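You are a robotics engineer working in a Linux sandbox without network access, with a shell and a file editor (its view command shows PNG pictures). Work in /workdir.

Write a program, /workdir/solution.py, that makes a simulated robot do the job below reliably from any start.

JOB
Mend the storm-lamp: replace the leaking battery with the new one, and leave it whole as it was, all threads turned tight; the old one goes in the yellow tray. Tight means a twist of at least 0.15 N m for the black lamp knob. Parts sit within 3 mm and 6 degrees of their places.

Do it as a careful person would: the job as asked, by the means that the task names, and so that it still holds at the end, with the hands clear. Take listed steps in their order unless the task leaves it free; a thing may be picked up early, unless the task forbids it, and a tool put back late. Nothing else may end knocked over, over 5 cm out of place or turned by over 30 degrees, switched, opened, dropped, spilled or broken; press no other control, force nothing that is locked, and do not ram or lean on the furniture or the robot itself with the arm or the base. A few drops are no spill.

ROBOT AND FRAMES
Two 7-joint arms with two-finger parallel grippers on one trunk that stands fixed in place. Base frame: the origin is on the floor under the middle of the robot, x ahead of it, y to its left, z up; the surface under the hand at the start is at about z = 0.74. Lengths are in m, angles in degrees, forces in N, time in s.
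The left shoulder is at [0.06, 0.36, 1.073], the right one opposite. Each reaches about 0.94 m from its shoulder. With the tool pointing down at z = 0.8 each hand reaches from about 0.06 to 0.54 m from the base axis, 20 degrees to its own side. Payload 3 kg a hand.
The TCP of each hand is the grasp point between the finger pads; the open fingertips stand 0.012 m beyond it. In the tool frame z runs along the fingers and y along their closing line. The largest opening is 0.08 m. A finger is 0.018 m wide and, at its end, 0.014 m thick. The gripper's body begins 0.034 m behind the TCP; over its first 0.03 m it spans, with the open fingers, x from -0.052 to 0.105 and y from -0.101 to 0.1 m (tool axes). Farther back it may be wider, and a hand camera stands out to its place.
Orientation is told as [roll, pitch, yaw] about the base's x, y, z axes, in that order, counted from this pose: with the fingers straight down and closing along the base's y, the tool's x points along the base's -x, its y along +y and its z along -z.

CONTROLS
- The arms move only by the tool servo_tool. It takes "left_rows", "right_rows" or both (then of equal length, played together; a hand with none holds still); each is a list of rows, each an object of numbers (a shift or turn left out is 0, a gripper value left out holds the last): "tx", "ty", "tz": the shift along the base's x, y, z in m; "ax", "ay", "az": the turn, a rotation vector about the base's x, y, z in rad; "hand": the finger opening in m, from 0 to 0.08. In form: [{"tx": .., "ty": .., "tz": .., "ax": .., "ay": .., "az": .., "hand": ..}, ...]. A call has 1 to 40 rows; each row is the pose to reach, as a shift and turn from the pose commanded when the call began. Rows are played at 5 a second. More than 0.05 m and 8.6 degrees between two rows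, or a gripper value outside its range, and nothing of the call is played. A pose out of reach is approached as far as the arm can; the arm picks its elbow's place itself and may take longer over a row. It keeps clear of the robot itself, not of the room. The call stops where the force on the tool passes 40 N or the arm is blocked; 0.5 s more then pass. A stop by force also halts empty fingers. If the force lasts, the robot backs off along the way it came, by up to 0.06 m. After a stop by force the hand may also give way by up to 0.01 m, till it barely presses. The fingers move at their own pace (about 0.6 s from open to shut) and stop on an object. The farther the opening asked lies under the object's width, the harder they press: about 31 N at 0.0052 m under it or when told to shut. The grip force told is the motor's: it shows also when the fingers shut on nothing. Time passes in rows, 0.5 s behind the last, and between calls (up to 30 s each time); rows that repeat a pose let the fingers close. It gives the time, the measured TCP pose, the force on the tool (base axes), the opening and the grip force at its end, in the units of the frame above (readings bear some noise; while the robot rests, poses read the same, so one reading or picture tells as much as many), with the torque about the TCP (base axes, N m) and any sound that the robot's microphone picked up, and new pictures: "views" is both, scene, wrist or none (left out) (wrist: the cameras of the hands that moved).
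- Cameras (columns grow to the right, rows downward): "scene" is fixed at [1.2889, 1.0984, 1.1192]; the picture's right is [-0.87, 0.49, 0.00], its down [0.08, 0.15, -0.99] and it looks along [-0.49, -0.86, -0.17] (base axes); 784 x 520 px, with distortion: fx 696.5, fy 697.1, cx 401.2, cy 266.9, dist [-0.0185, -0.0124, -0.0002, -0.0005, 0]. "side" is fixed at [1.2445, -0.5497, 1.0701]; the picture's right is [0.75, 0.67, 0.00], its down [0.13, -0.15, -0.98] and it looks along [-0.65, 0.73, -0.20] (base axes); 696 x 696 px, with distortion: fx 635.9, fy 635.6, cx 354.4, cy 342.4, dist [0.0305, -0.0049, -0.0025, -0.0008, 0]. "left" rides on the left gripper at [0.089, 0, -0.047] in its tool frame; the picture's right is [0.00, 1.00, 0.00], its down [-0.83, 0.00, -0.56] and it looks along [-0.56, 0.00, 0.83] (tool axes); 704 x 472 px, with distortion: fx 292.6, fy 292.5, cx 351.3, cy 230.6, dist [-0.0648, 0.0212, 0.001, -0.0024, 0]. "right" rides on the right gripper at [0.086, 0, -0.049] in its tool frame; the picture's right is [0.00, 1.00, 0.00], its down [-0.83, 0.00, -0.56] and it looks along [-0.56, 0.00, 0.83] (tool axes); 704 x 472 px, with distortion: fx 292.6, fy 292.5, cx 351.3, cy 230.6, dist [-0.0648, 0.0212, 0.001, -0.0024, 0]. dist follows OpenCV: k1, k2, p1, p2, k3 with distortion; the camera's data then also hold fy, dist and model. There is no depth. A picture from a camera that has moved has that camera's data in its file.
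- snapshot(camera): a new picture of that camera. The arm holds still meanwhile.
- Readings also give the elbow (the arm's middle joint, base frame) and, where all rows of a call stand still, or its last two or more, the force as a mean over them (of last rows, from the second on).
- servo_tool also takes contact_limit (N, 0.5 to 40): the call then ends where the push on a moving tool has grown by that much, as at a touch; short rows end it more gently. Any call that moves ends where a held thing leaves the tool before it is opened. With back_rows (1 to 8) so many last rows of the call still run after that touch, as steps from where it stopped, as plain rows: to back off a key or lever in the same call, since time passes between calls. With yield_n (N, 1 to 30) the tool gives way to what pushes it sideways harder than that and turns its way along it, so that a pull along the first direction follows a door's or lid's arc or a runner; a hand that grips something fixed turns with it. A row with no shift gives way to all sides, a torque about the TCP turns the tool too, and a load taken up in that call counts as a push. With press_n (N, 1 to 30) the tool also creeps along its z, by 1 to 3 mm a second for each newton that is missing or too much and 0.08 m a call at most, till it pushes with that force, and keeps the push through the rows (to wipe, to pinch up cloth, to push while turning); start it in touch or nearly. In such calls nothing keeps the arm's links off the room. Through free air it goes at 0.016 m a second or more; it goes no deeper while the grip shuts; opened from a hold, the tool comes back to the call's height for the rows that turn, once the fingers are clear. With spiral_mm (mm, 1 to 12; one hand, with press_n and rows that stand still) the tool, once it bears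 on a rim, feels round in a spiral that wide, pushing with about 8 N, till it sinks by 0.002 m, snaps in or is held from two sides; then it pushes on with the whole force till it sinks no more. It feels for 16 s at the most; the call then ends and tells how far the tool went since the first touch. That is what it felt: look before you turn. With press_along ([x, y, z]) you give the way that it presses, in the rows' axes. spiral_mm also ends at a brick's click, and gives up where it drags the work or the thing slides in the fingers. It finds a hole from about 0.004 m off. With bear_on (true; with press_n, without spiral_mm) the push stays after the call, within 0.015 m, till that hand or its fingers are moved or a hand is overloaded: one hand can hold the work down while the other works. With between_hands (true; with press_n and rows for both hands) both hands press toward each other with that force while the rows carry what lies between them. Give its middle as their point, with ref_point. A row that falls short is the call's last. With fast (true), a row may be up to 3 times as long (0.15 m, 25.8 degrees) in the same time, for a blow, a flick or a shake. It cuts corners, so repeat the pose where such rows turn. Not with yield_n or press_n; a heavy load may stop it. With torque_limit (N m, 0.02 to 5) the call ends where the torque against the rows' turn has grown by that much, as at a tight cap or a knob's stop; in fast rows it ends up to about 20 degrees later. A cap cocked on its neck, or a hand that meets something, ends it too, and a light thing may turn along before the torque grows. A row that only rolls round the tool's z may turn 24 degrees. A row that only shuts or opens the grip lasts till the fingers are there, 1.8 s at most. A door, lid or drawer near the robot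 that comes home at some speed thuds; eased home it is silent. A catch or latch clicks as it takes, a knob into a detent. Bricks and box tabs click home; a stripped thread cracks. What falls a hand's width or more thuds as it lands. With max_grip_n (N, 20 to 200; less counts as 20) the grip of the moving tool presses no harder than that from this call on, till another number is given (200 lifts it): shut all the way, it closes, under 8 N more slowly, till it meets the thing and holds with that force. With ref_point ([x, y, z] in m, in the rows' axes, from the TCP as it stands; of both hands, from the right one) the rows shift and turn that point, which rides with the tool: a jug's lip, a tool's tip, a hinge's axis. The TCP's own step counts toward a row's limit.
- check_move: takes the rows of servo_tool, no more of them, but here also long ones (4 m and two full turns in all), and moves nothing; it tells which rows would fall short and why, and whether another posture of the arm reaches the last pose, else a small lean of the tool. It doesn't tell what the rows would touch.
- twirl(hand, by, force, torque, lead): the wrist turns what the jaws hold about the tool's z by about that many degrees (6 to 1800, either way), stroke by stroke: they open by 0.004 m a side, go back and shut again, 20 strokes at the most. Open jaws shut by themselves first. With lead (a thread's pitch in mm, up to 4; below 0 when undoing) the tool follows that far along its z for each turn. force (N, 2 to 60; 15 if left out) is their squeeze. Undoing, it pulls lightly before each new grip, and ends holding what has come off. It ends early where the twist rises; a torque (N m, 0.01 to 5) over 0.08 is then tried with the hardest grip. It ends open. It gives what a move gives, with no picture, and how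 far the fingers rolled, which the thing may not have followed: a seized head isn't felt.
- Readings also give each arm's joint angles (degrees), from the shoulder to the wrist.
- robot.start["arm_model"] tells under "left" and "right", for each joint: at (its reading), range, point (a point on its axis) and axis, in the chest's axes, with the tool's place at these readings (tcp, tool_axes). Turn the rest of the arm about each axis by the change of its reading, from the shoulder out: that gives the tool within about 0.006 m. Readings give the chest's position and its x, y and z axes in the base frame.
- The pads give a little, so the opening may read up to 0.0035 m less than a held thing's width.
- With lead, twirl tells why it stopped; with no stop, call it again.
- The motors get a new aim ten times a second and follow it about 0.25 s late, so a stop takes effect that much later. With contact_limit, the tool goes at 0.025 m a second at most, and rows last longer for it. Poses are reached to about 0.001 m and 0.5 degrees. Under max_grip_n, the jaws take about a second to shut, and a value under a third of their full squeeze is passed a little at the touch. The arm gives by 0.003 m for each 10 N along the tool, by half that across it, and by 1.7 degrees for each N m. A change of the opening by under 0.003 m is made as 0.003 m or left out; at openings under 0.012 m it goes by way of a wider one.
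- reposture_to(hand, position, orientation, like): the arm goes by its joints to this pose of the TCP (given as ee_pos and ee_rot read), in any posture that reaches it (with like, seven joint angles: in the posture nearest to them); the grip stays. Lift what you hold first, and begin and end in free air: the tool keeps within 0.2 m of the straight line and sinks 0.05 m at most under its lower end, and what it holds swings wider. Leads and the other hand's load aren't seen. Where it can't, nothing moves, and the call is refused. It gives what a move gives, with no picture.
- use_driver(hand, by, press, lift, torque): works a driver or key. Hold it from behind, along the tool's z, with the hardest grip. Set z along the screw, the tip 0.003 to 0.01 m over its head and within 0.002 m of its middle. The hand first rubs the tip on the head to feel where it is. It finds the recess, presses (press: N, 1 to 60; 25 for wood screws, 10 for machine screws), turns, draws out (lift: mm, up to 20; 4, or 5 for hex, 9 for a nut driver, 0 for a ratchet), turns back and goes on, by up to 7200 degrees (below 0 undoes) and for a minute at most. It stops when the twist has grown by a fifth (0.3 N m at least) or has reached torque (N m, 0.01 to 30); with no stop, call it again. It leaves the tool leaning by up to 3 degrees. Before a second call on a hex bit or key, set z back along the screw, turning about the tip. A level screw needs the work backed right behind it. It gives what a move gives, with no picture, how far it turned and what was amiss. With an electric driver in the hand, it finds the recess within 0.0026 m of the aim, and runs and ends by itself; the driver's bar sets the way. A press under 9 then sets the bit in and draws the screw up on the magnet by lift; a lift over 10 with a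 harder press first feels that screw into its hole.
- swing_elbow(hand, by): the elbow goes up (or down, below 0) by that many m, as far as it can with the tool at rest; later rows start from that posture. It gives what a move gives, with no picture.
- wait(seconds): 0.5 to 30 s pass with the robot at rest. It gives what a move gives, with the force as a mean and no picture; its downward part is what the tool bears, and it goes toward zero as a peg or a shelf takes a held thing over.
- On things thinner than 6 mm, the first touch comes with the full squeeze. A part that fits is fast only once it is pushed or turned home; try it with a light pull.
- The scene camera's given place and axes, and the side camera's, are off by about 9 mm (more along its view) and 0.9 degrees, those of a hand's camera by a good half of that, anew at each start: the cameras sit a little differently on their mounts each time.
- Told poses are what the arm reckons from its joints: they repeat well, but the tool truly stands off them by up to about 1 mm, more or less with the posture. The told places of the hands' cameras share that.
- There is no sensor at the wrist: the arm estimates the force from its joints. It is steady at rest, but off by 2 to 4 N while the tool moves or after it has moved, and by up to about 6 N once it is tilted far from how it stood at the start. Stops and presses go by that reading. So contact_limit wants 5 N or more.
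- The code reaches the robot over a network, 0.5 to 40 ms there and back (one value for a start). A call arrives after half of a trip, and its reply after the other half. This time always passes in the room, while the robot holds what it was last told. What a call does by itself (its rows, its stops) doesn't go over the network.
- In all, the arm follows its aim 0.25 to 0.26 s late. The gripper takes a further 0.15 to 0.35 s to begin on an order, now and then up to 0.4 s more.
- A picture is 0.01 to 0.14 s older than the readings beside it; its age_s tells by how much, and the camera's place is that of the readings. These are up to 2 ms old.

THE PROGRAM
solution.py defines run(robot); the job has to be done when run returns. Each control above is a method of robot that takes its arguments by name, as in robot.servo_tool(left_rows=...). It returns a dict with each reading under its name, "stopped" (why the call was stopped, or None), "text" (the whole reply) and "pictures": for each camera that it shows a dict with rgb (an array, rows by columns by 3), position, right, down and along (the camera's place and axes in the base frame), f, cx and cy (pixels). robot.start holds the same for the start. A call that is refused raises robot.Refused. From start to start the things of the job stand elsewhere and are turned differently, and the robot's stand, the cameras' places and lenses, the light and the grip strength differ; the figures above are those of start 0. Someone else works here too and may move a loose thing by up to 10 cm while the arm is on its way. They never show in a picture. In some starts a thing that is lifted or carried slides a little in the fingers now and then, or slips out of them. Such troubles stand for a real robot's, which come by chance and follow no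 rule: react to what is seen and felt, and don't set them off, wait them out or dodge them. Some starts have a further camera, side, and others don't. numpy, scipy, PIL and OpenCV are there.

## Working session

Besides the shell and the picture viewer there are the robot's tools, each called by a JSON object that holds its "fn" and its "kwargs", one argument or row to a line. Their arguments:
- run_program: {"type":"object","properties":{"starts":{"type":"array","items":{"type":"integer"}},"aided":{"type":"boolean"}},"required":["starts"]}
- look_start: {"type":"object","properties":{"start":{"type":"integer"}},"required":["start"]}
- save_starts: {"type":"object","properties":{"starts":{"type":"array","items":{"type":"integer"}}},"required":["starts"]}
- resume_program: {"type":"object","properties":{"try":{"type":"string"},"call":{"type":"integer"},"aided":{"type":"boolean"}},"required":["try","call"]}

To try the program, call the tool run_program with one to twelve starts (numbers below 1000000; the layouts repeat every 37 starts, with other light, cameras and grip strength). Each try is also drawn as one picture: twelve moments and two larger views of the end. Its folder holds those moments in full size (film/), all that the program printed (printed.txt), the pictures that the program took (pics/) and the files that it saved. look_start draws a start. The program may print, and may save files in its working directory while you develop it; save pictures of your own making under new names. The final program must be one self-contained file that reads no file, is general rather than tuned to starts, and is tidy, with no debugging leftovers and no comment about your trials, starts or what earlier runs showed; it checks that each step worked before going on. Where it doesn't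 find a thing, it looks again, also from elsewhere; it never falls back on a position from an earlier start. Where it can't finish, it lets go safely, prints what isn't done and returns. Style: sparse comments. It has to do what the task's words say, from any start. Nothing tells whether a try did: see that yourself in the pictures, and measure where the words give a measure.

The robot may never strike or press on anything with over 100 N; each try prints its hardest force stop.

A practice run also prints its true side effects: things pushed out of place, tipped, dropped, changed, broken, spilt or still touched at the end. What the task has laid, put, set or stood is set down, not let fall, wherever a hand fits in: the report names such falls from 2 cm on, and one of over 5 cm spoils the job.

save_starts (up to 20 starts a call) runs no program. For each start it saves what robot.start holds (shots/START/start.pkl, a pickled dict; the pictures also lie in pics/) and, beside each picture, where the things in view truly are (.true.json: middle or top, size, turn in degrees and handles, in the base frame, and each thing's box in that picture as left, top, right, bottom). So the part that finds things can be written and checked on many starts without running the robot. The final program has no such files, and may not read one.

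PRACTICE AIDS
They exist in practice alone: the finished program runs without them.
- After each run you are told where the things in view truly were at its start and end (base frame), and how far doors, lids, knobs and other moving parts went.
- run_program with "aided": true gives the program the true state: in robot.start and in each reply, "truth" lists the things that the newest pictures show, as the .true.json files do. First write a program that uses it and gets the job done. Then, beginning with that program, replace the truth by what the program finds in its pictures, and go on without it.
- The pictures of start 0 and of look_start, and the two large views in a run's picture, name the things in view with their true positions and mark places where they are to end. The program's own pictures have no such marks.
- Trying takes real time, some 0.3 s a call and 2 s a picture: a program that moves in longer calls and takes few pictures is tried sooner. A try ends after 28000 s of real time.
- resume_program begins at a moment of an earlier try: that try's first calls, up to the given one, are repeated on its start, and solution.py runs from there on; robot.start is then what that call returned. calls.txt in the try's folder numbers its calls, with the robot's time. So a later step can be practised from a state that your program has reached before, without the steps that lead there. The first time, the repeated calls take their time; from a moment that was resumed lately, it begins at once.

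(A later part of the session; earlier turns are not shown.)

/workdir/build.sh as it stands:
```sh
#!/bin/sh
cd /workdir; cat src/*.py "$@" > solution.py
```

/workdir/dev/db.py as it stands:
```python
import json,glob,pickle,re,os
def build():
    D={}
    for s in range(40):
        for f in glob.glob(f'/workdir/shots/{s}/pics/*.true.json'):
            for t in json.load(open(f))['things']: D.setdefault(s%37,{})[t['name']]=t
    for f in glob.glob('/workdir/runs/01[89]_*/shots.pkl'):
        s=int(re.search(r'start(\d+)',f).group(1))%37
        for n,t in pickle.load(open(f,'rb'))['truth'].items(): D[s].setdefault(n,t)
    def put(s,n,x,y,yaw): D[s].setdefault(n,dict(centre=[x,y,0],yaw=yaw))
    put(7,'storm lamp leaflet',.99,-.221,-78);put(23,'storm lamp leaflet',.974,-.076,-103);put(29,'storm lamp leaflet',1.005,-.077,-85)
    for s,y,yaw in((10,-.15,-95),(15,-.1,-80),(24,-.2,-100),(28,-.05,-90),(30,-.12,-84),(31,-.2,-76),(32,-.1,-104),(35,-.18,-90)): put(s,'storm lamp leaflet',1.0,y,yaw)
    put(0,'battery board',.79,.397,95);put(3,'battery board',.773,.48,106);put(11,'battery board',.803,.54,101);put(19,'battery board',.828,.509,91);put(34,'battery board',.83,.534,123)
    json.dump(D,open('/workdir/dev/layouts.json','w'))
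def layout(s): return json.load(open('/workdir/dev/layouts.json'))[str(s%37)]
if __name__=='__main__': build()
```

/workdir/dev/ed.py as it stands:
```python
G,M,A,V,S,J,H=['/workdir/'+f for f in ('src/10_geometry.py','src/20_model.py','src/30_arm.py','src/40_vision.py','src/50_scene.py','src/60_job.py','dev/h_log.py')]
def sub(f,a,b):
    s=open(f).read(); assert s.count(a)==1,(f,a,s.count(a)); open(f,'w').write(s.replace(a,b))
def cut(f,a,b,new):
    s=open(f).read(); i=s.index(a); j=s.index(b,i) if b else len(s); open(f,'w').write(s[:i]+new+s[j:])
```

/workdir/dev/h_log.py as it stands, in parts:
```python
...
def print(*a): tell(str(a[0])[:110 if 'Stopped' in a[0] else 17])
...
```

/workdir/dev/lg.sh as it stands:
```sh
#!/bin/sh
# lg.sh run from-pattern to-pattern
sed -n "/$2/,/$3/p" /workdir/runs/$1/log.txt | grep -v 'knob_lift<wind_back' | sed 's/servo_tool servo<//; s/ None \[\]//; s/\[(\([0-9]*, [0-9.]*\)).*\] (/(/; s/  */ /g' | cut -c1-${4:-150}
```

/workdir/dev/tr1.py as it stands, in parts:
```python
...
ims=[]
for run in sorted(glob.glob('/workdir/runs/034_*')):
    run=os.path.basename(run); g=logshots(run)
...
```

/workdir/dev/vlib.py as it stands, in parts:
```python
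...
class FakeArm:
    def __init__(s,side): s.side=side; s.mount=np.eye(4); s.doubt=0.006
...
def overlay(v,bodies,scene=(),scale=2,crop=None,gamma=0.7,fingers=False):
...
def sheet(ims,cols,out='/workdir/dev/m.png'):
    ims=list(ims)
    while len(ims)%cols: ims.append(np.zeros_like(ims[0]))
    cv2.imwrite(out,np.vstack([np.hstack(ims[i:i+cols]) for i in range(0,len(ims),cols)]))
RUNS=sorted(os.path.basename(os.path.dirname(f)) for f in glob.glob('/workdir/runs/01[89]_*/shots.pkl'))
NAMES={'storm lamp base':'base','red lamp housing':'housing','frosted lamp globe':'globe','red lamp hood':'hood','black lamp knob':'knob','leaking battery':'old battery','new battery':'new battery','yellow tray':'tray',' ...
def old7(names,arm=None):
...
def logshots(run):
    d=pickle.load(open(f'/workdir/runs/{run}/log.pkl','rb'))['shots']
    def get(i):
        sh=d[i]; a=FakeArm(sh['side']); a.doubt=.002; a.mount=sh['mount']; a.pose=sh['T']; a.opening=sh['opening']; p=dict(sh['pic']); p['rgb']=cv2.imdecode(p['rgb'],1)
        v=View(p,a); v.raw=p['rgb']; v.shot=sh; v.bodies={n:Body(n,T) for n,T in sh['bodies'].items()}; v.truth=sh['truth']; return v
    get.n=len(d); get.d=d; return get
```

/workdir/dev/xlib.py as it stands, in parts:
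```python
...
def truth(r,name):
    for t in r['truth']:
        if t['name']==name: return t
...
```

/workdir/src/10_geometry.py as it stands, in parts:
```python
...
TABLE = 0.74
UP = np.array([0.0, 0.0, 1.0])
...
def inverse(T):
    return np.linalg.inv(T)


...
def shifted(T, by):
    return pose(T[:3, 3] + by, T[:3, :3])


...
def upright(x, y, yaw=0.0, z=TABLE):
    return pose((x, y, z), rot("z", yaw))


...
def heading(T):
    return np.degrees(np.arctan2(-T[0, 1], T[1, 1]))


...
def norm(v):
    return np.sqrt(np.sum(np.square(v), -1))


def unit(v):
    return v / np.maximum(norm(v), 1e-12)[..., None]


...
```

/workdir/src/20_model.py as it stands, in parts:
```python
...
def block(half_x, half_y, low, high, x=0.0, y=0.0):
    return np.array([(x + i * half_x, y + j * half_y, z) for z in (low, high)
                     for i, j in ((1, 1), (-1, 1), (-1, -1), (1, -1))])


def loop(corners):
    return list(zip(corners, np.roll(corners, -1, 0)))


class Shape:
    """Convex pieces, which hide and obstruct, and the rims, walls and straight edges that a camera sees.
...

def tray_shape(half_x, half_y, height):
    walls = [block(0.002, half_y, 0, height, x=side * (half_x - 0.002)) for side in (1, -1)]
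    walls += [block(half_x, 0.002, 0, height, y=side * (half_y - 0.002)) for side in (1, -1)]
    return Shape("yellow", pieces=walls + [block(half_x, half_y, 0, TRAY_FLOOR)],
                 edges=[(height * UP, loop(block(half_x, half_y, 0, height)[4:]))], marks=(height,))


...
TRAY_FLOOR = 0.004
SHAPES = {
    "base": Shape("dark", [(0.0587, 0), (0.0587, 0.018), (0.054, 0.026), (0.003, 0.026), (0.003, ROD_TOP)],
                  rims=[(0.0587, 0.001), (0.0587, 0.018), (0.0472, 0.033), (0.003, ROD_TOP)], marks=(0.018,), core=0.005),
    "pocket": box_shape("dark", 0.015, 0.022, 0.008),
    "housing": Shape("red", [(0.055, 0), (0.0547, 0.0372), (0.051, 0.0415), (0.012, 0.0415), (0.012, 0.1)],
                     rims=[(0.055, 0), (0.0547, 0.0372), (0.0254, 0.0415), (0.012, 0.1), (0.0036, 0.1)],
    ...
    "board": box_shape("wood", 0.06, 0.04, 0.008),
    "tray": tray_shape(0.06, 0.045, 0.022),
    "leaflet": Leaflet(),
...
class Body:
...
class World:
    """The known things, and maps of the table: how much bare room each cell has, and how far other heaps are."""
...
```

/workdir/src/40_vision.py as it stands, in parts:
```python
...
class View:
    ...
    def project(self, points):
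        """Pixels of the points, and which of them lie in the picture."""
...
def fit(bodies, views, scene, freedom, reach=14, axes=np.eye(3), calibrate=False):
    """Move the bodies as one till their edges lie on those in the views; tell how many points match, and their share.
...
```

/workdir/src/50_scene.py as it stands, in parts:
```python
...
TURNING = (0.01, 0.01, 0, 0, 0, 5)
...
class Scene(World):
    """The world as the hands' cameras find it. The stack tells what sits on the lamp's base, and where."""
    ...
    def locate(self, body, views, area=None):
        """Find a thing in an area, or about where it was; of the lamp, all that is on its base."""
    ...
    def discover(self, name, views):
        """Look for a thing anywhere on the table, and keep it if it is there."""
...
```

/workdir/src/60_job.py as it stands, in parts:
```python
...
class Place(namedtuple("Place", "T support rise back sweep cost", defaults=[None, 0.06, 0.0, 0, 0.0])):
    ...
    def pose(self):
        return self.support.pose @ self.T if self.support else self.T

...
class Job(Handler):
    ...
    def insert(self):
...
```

View /workdir/dev/m.png

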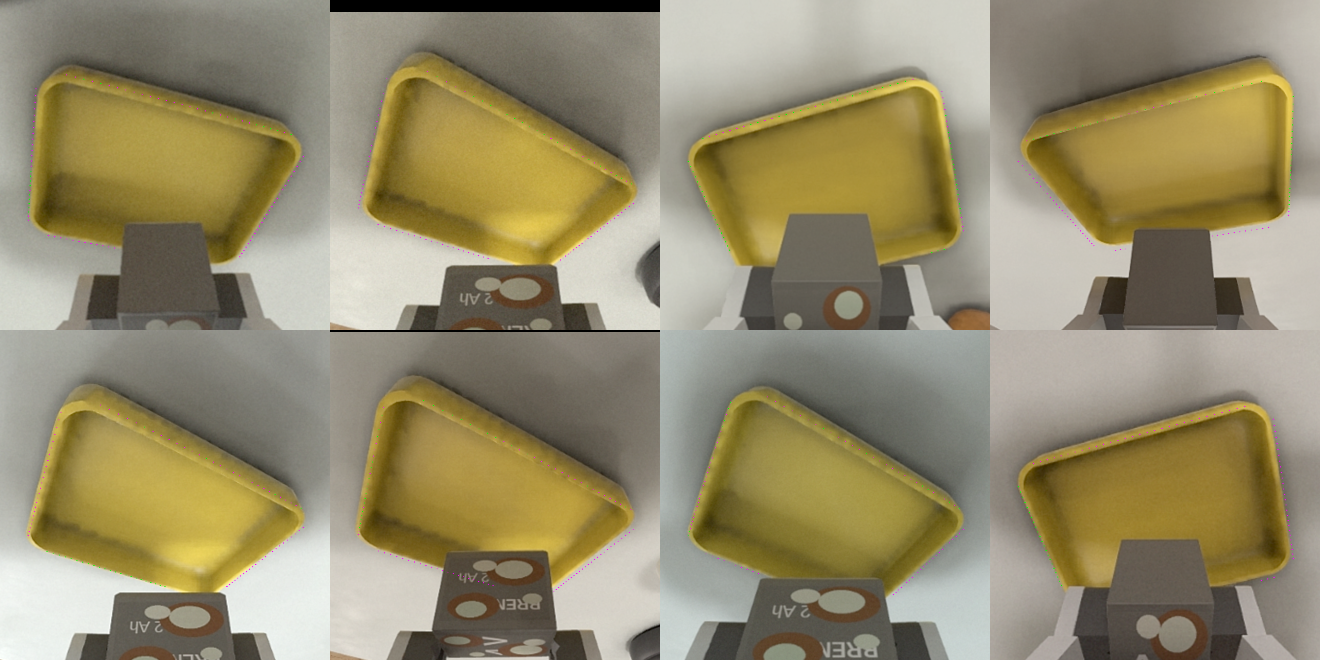

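```bash
cd /workdir && cat > dev/tr2.py <<'E'
from vlib import *
W=[]
for run in sorted(glob.glob('/workdir/runs/034_*')):
    run=os.path.basename(run); g=logshots(run); k=0
    for i in range(g.n):
        sh=g.d[i]
        if sh['held']=='old battery' and 'tray' in sh['truth'] and norm(sh['T'][:2,3]-sh['truth']['tray']['centre'][:2])<.06 and k<2:
            W.append(g(i)); k+=1
def shape(rx,ry,fx,fy,h=.022,c=.008):
    walls=[block(0.002,ry,0.008,h,x=s*(rx-0.002)) for s in(1,-1)]+[block(rx,0.002,0.008,h,y=s*(ry-0.002)) for s in(1,-1)]
    cut=lambda L:[(a+c*unit(b-a),b-c*unit(b-a)) for a,b in L]
    return Shape('yellow',pieces=walls+[block(fx,fy,0,.004)],edges=[(h*UP,cut(loop(block(rx,ry,0,h)[4:]))),(0*UP,cut(loop(block(fx,fy,0,h)[:4])))],marks=(h,))
def score(*a,verbose=False):
    SHAPES['tray']=shape(*a); out=[]
    for v in W:
        t=v.truth['tray']; b=Body('tray',upright(*t['centre'][:2],t['yaw'])); T=b.pose; q=fit([b],[v],[v.bodies['old battery']],TURNING,14); out.append((*q,*(1000*(b.pose-T)[:2,3]),heading(b.pose)-heading(T)))
    out=np.array(out)
    if verbose: print(out)
    return out[:,1].mean()
x=np.array([.058,.043,.057,.042,.022]); best=score(*x); print(len(W),best)
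for it in range(3):
    for k in range(5):
        for d in (.001,-.001,.0005,-.0005):
            y=x.copy(); y[k]+=d; s=score(*y)
            if s>best: best,x=s,y
    print(x*1000,best)
score(*x,verbose=True)
ims=[]
for v in W[:8]:
    t=v.truth['tray']; b=Body('tray',upright(*t['centre'][:2],t['yaw'])); fit([b],[v],[v.bodies['old battery']],TURNING,14); ims.append(overlay(v,[b],[v.bodies['old battery']],3,330))
sheet(ims,4)
E
python dev/tr2.py
```

```text
11 0.6554452694262264
[57.5 44.  58.5 42.  22. ] 0.7673876032150865
[57.5 44.  58.5 42.  22. ] 0.7673876032150865
[57.5 44.  58.5 42.  22. ] 0.7673876032150865
[[ 75.01   0.66   2.3    0.36  -0.27]
 [ 89.95   1.     1.82  -0.72  -0.23]
 [106.77   0.86  -1.49   0.54   0.39]
 [ 66.12   0.99  -2.23  -0.11  -0.08]
 [ 85.16   0.76  -2.78   1.81  -0.  ]
 [ 95.32   0.78   2.15   1.12  -0.39]
 [ 93.82   0.73  -0.87  -2.45   0.18]
 [ 70.99   0.55   0.09  -1.61  -1.81]
 [ 81.     0.72   1.56  -0.18  -0.5 ]
 [ 60.99   0.87  -0.7    0.44   0.23]
 [ 64.51   0.51   1.8   -0.26  -1.19]]
```

```bash
cd /workdir && cat > dev/e39.py <<'E'
from ed import *
cut(M,'def tray_shape','ROD_TOP','''def tray_shape(half_x, half_y, height, corner):
    walls = [block(0.002, half_y, 0, height, x=side * (half_x - 0.002)) for side in (1, -1)]
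    walls += [block(half_x, 0.002, 0, height, y=side * (half_y - 0.002)) for side in (1, -1)]
    edges = [(c.mean(0), [(a + corner * unit(b - a), b - corner * unit(b - a)) for a, b in loop(c)])
             for c in np.split(block(half_x, half_y, 0, height), 2)]
    return Shape("yellow", pieces=walls + [block(half_x, half_y, 0, TRAY_FLOOR)], edges=edges, marks=(height,))


''')
sub(M,'tray_shape(0.06, 0.045, 0.022)','tray_shape(0.058, 0.0435, 0.022, 0.008)')
E
(cd dev && python e39.py); cat >> dev/vlib.py <<'E'
def scene_of(v):
    s=Scene.__new__(Scene); World.__init__(s); s.floor=TABLE; s.bodies={n:Body(n,b.pose) for n,b in v.bodies.items()}; st=v.shot['stack']
    s.stack=dict(st) if isinstance(st,dict) else {n:inverse(s.bodies['base'].pose)@s.bodies[n].pose for n in st if n in s.bodies}; return s
E
cat > dev/tr3.py <<'E'
from vlib import *
def err(b,t): return np.r_[1000*(b.xy-t['centre'][:2]),(heading(b.pose)-t['yaw']+90)%180-90].round(0)
for run in sorted(glob.glob('/workdir/runs/034_*')):
    run=os.path.basename(run); g=logshots(run); out=[]
    V=[g(i) for i in range(9)]; s=scene_of(g(9)); t=[v.truth['tray'] for v in V if 'tray' in v.truth][0]
    for v in V: v.arm.mount=[d['mount'] for d in g.d if d['side']==v.arm.side][-1]
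    for n in('tray','board','new battery'): s.bodies.pop(n,None)
    ok=s.discover('tray',V); out.append(('disc',ok,ok and err(s.bodies['tray'],t))); T0=s.bodies['tray'].pose
    for i in range(g.n):
        sh=g.d[i]
        if sh['held']=='old battery' and 'tray' in sh['truth'] and norm(sh['T'][:2,3]-sh['truth']['tray']['centre'][:2])<.06 and len(out)<3:
            v=g(i); s=scene_of(v); b=s.bodies['tray']; b.pose=T0; ok=s.locate(b,[v]); e=err(b,t); b.pose=shifted(T0,np.array([.05,-.06,0])); ok2=s.locate(b,[v]); out.append((ok,e,ok2,err(b,t)))
    print(run,*out)
E
python dev/tr3.py | sed 's/array//g; s/  */ /g'
```

```text
Traceback (most recent call last):
  File "/workdir/dev/tr3.py", line 5, in <module>
    V=[g(i) for i in range(9)]; s=scene_of(g(9)); t=[v.truth['tray'] for v in V if 'tray' in v.truth][0]
                                                    ~~~~~~~~~~~~~~~~~~~~~~~~~~~~~~~~~~~~~~~~~~~~~~~~~^^^
IndexError: list index out of range
```

```bash
cd /workdir && sed -i "s/t=\[v.truth\['tray'\] for v in V if 'tray' in v.truth\]\[0\]/t=([d['truth']['tray'] for d in g.d if 'tray' in d['truth']]+[0])[0]\n    if not t: print(run,'no truth'); continue/" dev/tr3.py && python dev/tr3.py | sed 's/array//g; s/  */ /g'
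```

```text
034_start38 ('disc', True, ([-0., 2., 0.])) (True, ([ 1., -1., -0.]), True, ([ 2., 1., -0.])) (True, ([ 3., -1., -0.]), True, ([ 3., -1., -0.]))
034_start39 ('disc', True, ([-1., 3., 0.]))
034_start40 ('disc', True, ([-3., -1., 1.])) (True, ([0., 1., 0.]), True, ([ 1., -1., 0.]))
034_start41 ('disc', True, ([-2., 1., -0.])) (True, ([-2., 0., -0.]), True, ([-2., 0., -0.]))
034_start42 ('disc', True, ([-3., 3., -0.])) (True, ([-1., 2., -0.]), True, ([-5., 1., -0.]))
034_start43 ('disc', True, ([-2., 0., -1.])) (True, ([ 2., -0., -0.]), True, ([ 2., -0., -0.]))
034_start48 ('disc', True, ([-1., 1., 0.])) (True, ([ 0., -2., -0.]), False, ([ 49., -59., 0.])) (True, ([ 0., -2., 0.]), True, ([-6., -3., -0.]))
034_start49 ('disc', True, ([-1., -1., -1.])) (True, ([ 1., 0., -1.]), True, ([ 1., 0., -1.]))
034_start56 ('disc', True, ([-2., 1., 0.])) (True, ([-1., 2., 0.]), True, ([-1., 2., 0.]))
034_start62 ('disc', True, ([-1., -0., -0.])) (True, ([ 0., -2., -1.]), False, ([ 49., -60., -0.]))
```

```bash
cd /workdir && ./build.sh dev/h_log.py && python -c "import solution"
```

```text
(no output)
```

{"fn": "run_program", "kwargs": {
  "starts": [39,42,48,56,62],
  "aided": true
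}}

```text
start 39: the program ran to its end; ended at 966 s after 641 calls; force stops 0; side effects: none; picture: runs/036_start39/film.png
truly, at the start (base frame, m): storm lamp base middle [0.833, 0.165, 0.831], turned 108.0 degrees; new battery middle [0.761, 0.295, 0.757], turned -1.0 degrees; red lamp housing middle [0.833, 0.165, 0.816], turned 108.0 degrees; frosted lamp globe middle [0.833, 0.165, 0.845], turned 108.0 degrees; red lamp hood middle [0.833, 0.165, 0.893], turned 108.0 degrees; black lamp knob middle [0.833, 0.165, 0.923], turned 108.0 degrees; scrap top [0.83, -0.161, 0.744], turned 107.0 degrees; small orange t-shirt middle [0.588, -0.246, 0.773], its own corners (two of the hem, then the upper outer ends) [[0.653, -0.24, 0.741], [0.605, -0.244, 0.741], [0.555, -0.146, 0.741], [0.642, -0.319, 0.741]], the middle of its top edge [0.508, -0.233, 0.742], 19% lying open; storm lamp leaflet middle [0.572, 0.126, 0.873], turned 89.0 degrees; yellow tray middle [0.83, -0.161, 0.751], turned 107.0 degrees
truly, at the end (base frame, m): storm lamp base middle [0.832, 0.166, 0.831], turned 102.0 degrees; new battery middle [0.827, 0.19, 0.783], turned 102.0 degrees; red lamp housing middle [0.832, 0.166, 0.816], turned 98.0 degrees; frosted lamp globe middle [0.832, 0.166, 0.845], turned 102.0 degrees; red lamp hood middle [0.832, 0.166, 0.893], turned 100.0 degrees; black lamp knob middle [0.832, 0.166, 0.923], turned -19.0 degrees; leaking battery middle [0.831, -0.161, 0.761], turned 166.0 degrees; scrap top [0.83, -0.161, 0.744], turned 107.0 degrees
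[139 223s] #27 hold [ 0.3  0.2 -7.2] [ 0.1  0.8 -0. ] hood [1.  0.9 0.6] yaw -108 tilt 0.7/0 [(92, 0.88), (91, 0.88), (91, 0.88), (32, 0.3)]
[161 264s] #32 hold [ -0.4   0.7 -16.6] [-0.9 -0.6  0. ] globe [-0.5  1.3 -2.9] yaw -109 tilt 1.2/0 [(100, 0.45), (110, 0.53), (125, 0.57), (129, 0.59)]
[633 952s] tight 0.28 0.37. 0.45. 0.28. 0.51.
[641 966s] The lamp is whole
[641 966s] end cpu 52

start 42: the program ran to its end; ended at 852 s after 539 calls; force stops 0; side effects: none; picture: runs/036_start42/film.png
truly, at the start (base frame, m): storm lamp base middle [0.816, 0.254, 0.831], turned 101.0 degrees; new battery middle [0.845, 0.403, 0.762], turned -138.0 degrees; red lamp housing middle [0.816, 0.254, 0.816], turned 101.0 degrees; frosted lamp globe middle [0.816, 0.254, 0.845], turned 101.0 degrees; red lamp hood middle [0.816, 0.254, 0.893], turned 101.0 degrees; black lamp knob middle [0.816, 0.254, 0.923], turned 101.0 degrees; scrap top [0.829, -0.077, 0.744], turned 98.0 degrees; storm lamp leaflet middle [0.615, 0.325, 0.873], turned 87.0 degrees; small orange t-shirt middle [0.638, -0.146, 0.773], its own corners (two of the hem, then the upper outer ends) [[0.703, -0.14, 0.741], [0.655, -0.144, 0.741], [0.605, -0.046, 0.741], [0.692, -0.219, 0.741]], the middle of its top edge [0.558, -0.133, 0.742], 19% lying open; battery board middle [0.811, 0.456, 0.744], turned 63.0 degrees
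truly, at the end (base frame, m): storm lamp base middle [0.82, 0.254, 0.831], turned 102.0 degrees; new battery middle [0.815, 0.278, 0.783], turned 102.0 degrees; red lamp housing middle [0.82, 0.254, 0.816], turned 100.0 degrees; frosted lamp globe middle [0.819, 0.254, 0.845], turned 101.0 degrees; red lamp hood middle [0.819, 0.254, 0.893], turned 102.0 degrees; black lamp knob middle [0.82, 0.254, 0.923], turned -23.0 degrees; leaking battery middle [0.828, -0.076, 0.761], turned 83.0 degrees; scrap top [0.829, -0.077, 0.744], turned 98.0 degrees
[532 840s] tight 0.18. 0.21. 0.22. 0.32. 0.37. 0.23. 0.39.
[539 852s] The lamp is whole
[539 852s] end cpu 47

start 48: the program ran to its end; ended at 975 s after 630 calls; force stops 0; side effects: none; picture: runs/036_start48/film.png
truly, at the start (base frame, m): storm lamp base middle [0.82, 0.202, 0.831], turned 46.0 degrees; new battery middle [0.833, 0.407, 0.757], turned -159.0 degrees; red lamp housing middle [0.82, 0.202, 0.816], turned 46.0 degrees; frosted lamp globe middle [0.82, 0.202, 0.845], turned 46.0 degrees; red lamp hood middle [0.82, 0.202, 0.893], turned 46.0 degrees; black lamp knob middle [0.82, 0.202, 0.923], turned 46.0 degrees; scrap top [0.823, -0.082, 0.744], turned 105.0 degrees; small orange t-shirt middle [0.588, -0.146, 0.773], its own corners (two of the hem, then the upper outer ends) [[0.653, -0.14, 0.741], [0.605, -0.144, 0.741], [0.555, -0.046, 0.741], [0.642, -0.219, 0.741]], the middle of its top edge [0.508, -0.133, 0.742], 19% lying open; storm lamp leaflet middle [0.583, 0.205, 0.873], turned 78.0 degrees
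truly, at the end (base frame, m): storm lamp base middle [0.824, 0.205, 0.831], turned 37.0 degrees; new battery middle [0.843, 0.22, 0.783], turned 37.0 degrees; red lamp housing middle [0.824, 0.205, 0.816], turned 42.0 degrees; frosted lamp globe middle [0.824, 0.204, 0.845], turned 42.0 degrees; red lamp hood middle [0.824, 0.205, 0.893], turned 42.0 degrees; black lamp knob middle [0.824, 0.205, 0.923], turned -86.0 degrees; leaking battery middle [0.828, -0.081, 0.761], turned -16.0 degrees; scrap top [0.823, -0.082, 0.744], turned 105.0 degrees
[623 964s] tight 0.24 0.44. 0.27. 0.30. 0.45.
[630 975s] The lamp is whole
[630 975s] end cpu 50

start 56: the program ran to its end; ended at 608 s after 369 calls; force stops 0; side effects: none; picture: runs/036_start56/film.png
truly, at the start (base frame, m): storm lamp base middle [0.854, 0.3, 0.831], turned 133.0 degrees; new battery middle [0.911, 0.435, 0.757], turned 62.0 degrees; red lamp housing middle [0.854, 0.3, 0.816], turned 133.0 degrees; frosted lamp globe middle [0.854, 0.3, 0.845], turned 133.0 degrees; red lamp hood middle [0.854, 0.3, 0.893], turned 133.0 degrees; black lamp knob middle [0.854, 0.3, 0.923], turned 133.0 degrees; scrap top [0.833, -0.144, 0.744], turned 112.0 degrees; small orange t-shirt middle [0.638, -0.196, 0.773], its own corners (two of the hem, then the upper outer ends) [[0.703, -0.19, 0.741], [0.655, -0.194, 0.741], [0.605, -0.096, 0.741], [0.692, -0.269, 0.741]], the middle of its top edge [0.558, -0.183, 0.742], 19% lying open; storm lamp leaflet middle [0.535, 0.245, 0.873], turned 94.0 degrees; yellow tray middle [0.833, -0.144, 0.751], turned 112.0 degrees
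truly, at the end (base frame, m): storm lamp base middle [0.855, 0.3, 0.831], turned 134.0 degrees; new battery middle [0.484, -0.164, 0.753], turned -6.0 degrees; red lamp housing middle [0.641, 0.6, 0.79], turned 134.0 degrees; frosted lamp globe middle [0.7, 0.44, 0.777], turned -132.0 degrees; red lamp hood middle [0.741, 0.159, 0.757], turned 134.0 degrees; black lamp knob middle [0.723, 0.298, 0.752], turned 0.0 degrees; leaking battery middle [0.833, -0.143, 0.761], turned 97.0 degrees; scrap top [0.833, -0.144, 0.744], turned 112.0 degrees
[315 510s] TROUBLE putting the new battery in : the new battery slipped out of the fingers <  [0.48, -0.08, 0.82]
[329 539s] #66 fallen True 3 new battery [0.4 1.  0. ] yaw -179 tilt 90.0/90 False [(110, 0.96)] cpu 1
[341 560s] TROUBLE putting the new battery in : the right arm can't move the new battery where it has to go <  [0.48, -0.16, 0.82]
[352 580s] #71 fallen True 3 new battery [-0.6  0.8 -0.9] yaw -1 tilt 93.2/90 False [(93, 0.8)] cpu 1
[352 580s] TROUBLE putting the new battery in : the right arm can't move the new battery where it has to go <  [0.43, -0.23, 0.94]
[363 597s] #74 fallen True 3 new battery [-0.1 -0.   0. ] yaw -1 tilt 90.0/90 False [(89, 0.78)] cpu 1
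[363 597s] TROUBLE putting the new battery in : the right arm can't move the new battery where it has to go <  [0.43, -0.23, 0.94]
[369 608s] Stopped because the right arm can't move the new battery where it has to go. Not done: putting the new battery
[369 608s] end cpu 39

start 62: the program ran to its end; ended at 724 s after 435 calls; force stops 0; side effects: none; picture: runs/036_start62/film.png
truly, at the start (base frame, m): storm lamp base middle [0.845, 0.21, 0.831], turned 134.0 degrees; new battery middle [0.814, 0.374, 0.765], turned -126.0 degrees; red lamp housing middle [0.845, 0.21, 0.816], turned 134.0 degrees; frosted lamp globe middle [0.845, 0.21, 0.845], turned 134.0 degrees; red lamp hood middle [0.845, 0.21, 0.893], turned 134.0 degrees; black lamp knob middle [0.845, 0.21, 0.923], turned 134.0 degrees; scrap top [0.802, -0.177, 0.744], turned 120.0 degrees; storm lamp leaflet middle [0.564, 0.138, 0.873], turned 98.0 degrees; small orange t-shirt middle [0.588, -0.246, 0.773], its own corners (two of the hem, then the upper outer ends) [[0.653, -0.24, 0.741], [0.605, -0.244, 0.741], [0.555, -0.146, 0.741], [0.642, -0.319, 0.741]], the middle of its top edge [0.508, -0.233, 0.742], 19% lying open; battery board middle [0.807, 0.436, 0.744], turned 68.0 degrees; yellow tray middle [0.802, -0.177, 0.751], turned 120.0 degrees
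truly, at the end (base frame, m): storm lamp base middle [0.846, 0.209, 0.831], turned 135.0 degrees; new battery middle [0.814, 0.374, 0.765], turned -126.0 degrees; red lamp housing middle [0.5, 0.6, 0.79], turned 135.0 degrees; frosted lamp globe middle [0.5, 0.44, 0.777], turned 4.0 degrees; red lamp hood middle [0.64, 0.5, 0.757], turned 136.0 degrees; black lamp knob middle [0.699, 0.259, 0.752], turned -88.0 degrees; leaking battery middle [0.827, 0.232, 0.789], turned -151.0 degrees; scrap top [0.802, -0.177, 0.744], turned 120.0 degrees
[162 266s] #32 hold [  0.3  -0.5 -26.3] [-0.1 -0.6 -0. ] globe [ 0.4  0.4 -1.1] yaw -137 tilt 0.3/0 [(110, 0.49), (108, 0.53), (105, 0.52), (120, 0.62)]
[217 370s] TROUBLE putting the old battery in the tray : the old battery slipped out of the fingers <  [0.83, 0.23, 0.89]
[231 391s] #46 fallen True 3 old battery [  1.1  -1.1 -10.5] yaw -74 tilt 7.0/18 True [(39, 0.52)] cpu 1
[287 486s] TROUBLE putting the old battery in the tray : the old battery could not be gripped <  [0.8, 0.27, 0.89]
[359 601s] TROUBLE putting the old battery in the tray : the old battery could not be gripped <  [0.8, 0.27, 0.89]
[428 714s] TROUBLE putting the old battery in the tray : the old battery could not be gripped <  [0.8, 0.27, 0.89]
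[435 724s] Stopped because the old battery could not be gripped. Not done: putting the old battery in the tray, putting t
[435 724s] end cpu 40
```

```bash
cd /workdir
dev/lg.sh 036_start56 'putting the new battery in' 'Traceback' 170 | head -40; python - <<'E'
import sys; sys.path.insert(0,'/workdir/dev')
from vlib import *
ims=[]
for run,idx,name in (('036_start56',(64,65,66),'new battery'),('036_start62',(44,45,46),'old battery')):
    g=logshots(run)
    for i in idx:
        v=g(i); b=g(idx[-1]+1).bodies[name]; im=overlay(v,[b],[],2); uv=v.project(b.pose[:3,3])[0]*2
        w=700 if name[0]=='n' else 260
        ims.append(cv2.resize(cv2.getRectSubPix(im,(w,w),tuple(map(float,uv))),(400,400)))
sheet(ims,3)
E
```

```text
[246 398s] == putting the new battery in
[250 407s] plan left new battery lean 45/45 sweep 0 0.81 (0.24, 'tilt 0') cpu 0
[255 416s] #52 track<seize moved 0.5 new battery [-0.7 0.3 -0. ] yaw -0 tilt 0.0/0 (48, 1.0)
[258 420s] #53 confirm True moved 0.3 new battery [-0.6 -0. -0. ] yaw -0 tilt 0.0/0 [(71, 0.98)]
[260 422s] grasp True 0.026 0.026
[262 425s] #54 hold [ 0.1 1.3 -0. ] [0.9 0. 0. ] new battery [-0.9 0.1 -0.7] yaw 1 tilt 1.1/0 [(66, 1.0), (32, 0.63), (29, 0.97), (30, 0.99)]
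[269 437s] #55 hold [ 0.1 -0. -0.7] [0.3 0. 0. ] new battery [-1.2 -0. -0. ] yaw -0 tilt 0.2/1 [(66, 1.0), (66, 1.0), (29, 0.82), (24, 0.76)]
[272 442s] lowered new battery [ 0.1 0.1 -0.3] F [0.7 0.6 1.6] at [0.48, -0.08]
[275 447s] #56 track<put moved 0.6 new battery [-0.5 0.3 0. ] yaw 0 tilt 0.0/0 (48, 1.0)
[279 456s] plan right new battery lean 0/0 sweep 0 0.07 (0.39, 'tilt 0') cpu 0
[284 463s] #57 track<seize moved 0.9 new battery [-1.2 0.7 -0. ] yaw 0 tilt 0.0/0 (58, 0.79)
[287 467s] #58 confirm True moved 0.9 new battery [-0.5 0.2 -0. ] yaw 0 tilt 0.0/0 [(57, 0.57)]
[289 469s] grasp True 0.04 0.04
[291 472s] #59 hold [-1.5 0.5 -0.6] [-0.1 0.8 -0. ] new battery [-0.9 0.1 -0.1] yaw 0 tilt 0.8/0 [(76, 0.76), (37, 0.46), (51, 0.62), (25, 0.32)]
[294 475s] #60 hold [-1.8 -0.2 -1. ] [ 0.2 -0. -0. ] new battery [ 1.9 1. -1.7] yaw -0 tilt 0.2/1 [(64, 0.85), (37, 0.47), (49, 0.59), (24, 0.31)]
[297 481s] lowered new battery [ 0.3 -0.1 -0.5] F [-0.7 -0.3 2.6] at [0.48, -0.08]
[300 485s] #61 track<put moved 2.7 new battery [-0.3 -0.3 -0. ] yaw -0 tilt 0.0/0 (54, 0.8)
[304 494s] plan left new battery lean -35/-35 sweep 0 0.11 (0.3, 'tilt 0') cpu 0
[309 501s] #62 track<seize moved 2.8 new battery [ 1.6 1.6 -0. ] yaw -0 tilt 0.0/0 (75, 0.9)
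[312 505s] #63 confirm True moved 1.4 new battery [ 0.4 0.9 -0. ] yaw -0 tilt 0.0/0 [(39, 0.5)]
[314 507s] grasp True 0.04 0.04
[315 510s] glide<feel_way<withdraw row 11 (left hand): the held thing left the tool [] [0.4758, -0.0826, 0.8205] [0.3, -34.8, 30.6] F [-0.3, 0.2, -1.0] Tz -0.11 o 0.0 
[315 510s] TROUBLE putting the new battery in : the new battery slipped out of the fingers < [0.48, -0.08, 0.82]
[329 539s] #66 fallen True 3 new battery [0.4 1. 0. ] yaw -179 tilt 90.0/90 False [(110, 0.96)] cpu 1
[333 549s] plan right new battery lean 59/-30 sweep 0 0.07 (0.26, 'tilt 9') cpu 0
[338 556s] #67 track<seize moved 76.1 new battery [-2.3 1.1 0. ] yaw 151 tilt 90.0/90 (37, 0.57)
[338 556s] plan right new battery lean 59/-30 sweep 0 0.04 (0.26, 'tilt 9') cpu 0
[341 560s] #68 track<seize moved 32.0 new battery [-0.4 -0.6 0. ] yaw -2 tilt 90.0/90 (78, 0.77)
[341 560s] TROUBLE putting the new battery in : the right arm can't move the new battery where it has to go < [0.48, -0.16, 0.82]
[352 580s] #71 fallen True 3 new battery [-0.6 0.8 -0.9] yaw -1 tilt 93.2/90 False [(93, 0.8)] cpu 1
[352 580s] TROUBLE putting the new battery in : the right arm can't move the new battery where it has to go < [0.43, -0.23, 0.94]
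[363 597s] #74 fallen True 3 new battery [-0.1 -0. 0. ] yaw -1 tilt 90.0/90 False [(89, 0.78)] cpu 1
[363 597s] TROUBLE putting the new battery in : the right arm can't move the new battery where it has to go < [0.43, -0.23, 0.94]
Traceback (most recent call last):
```

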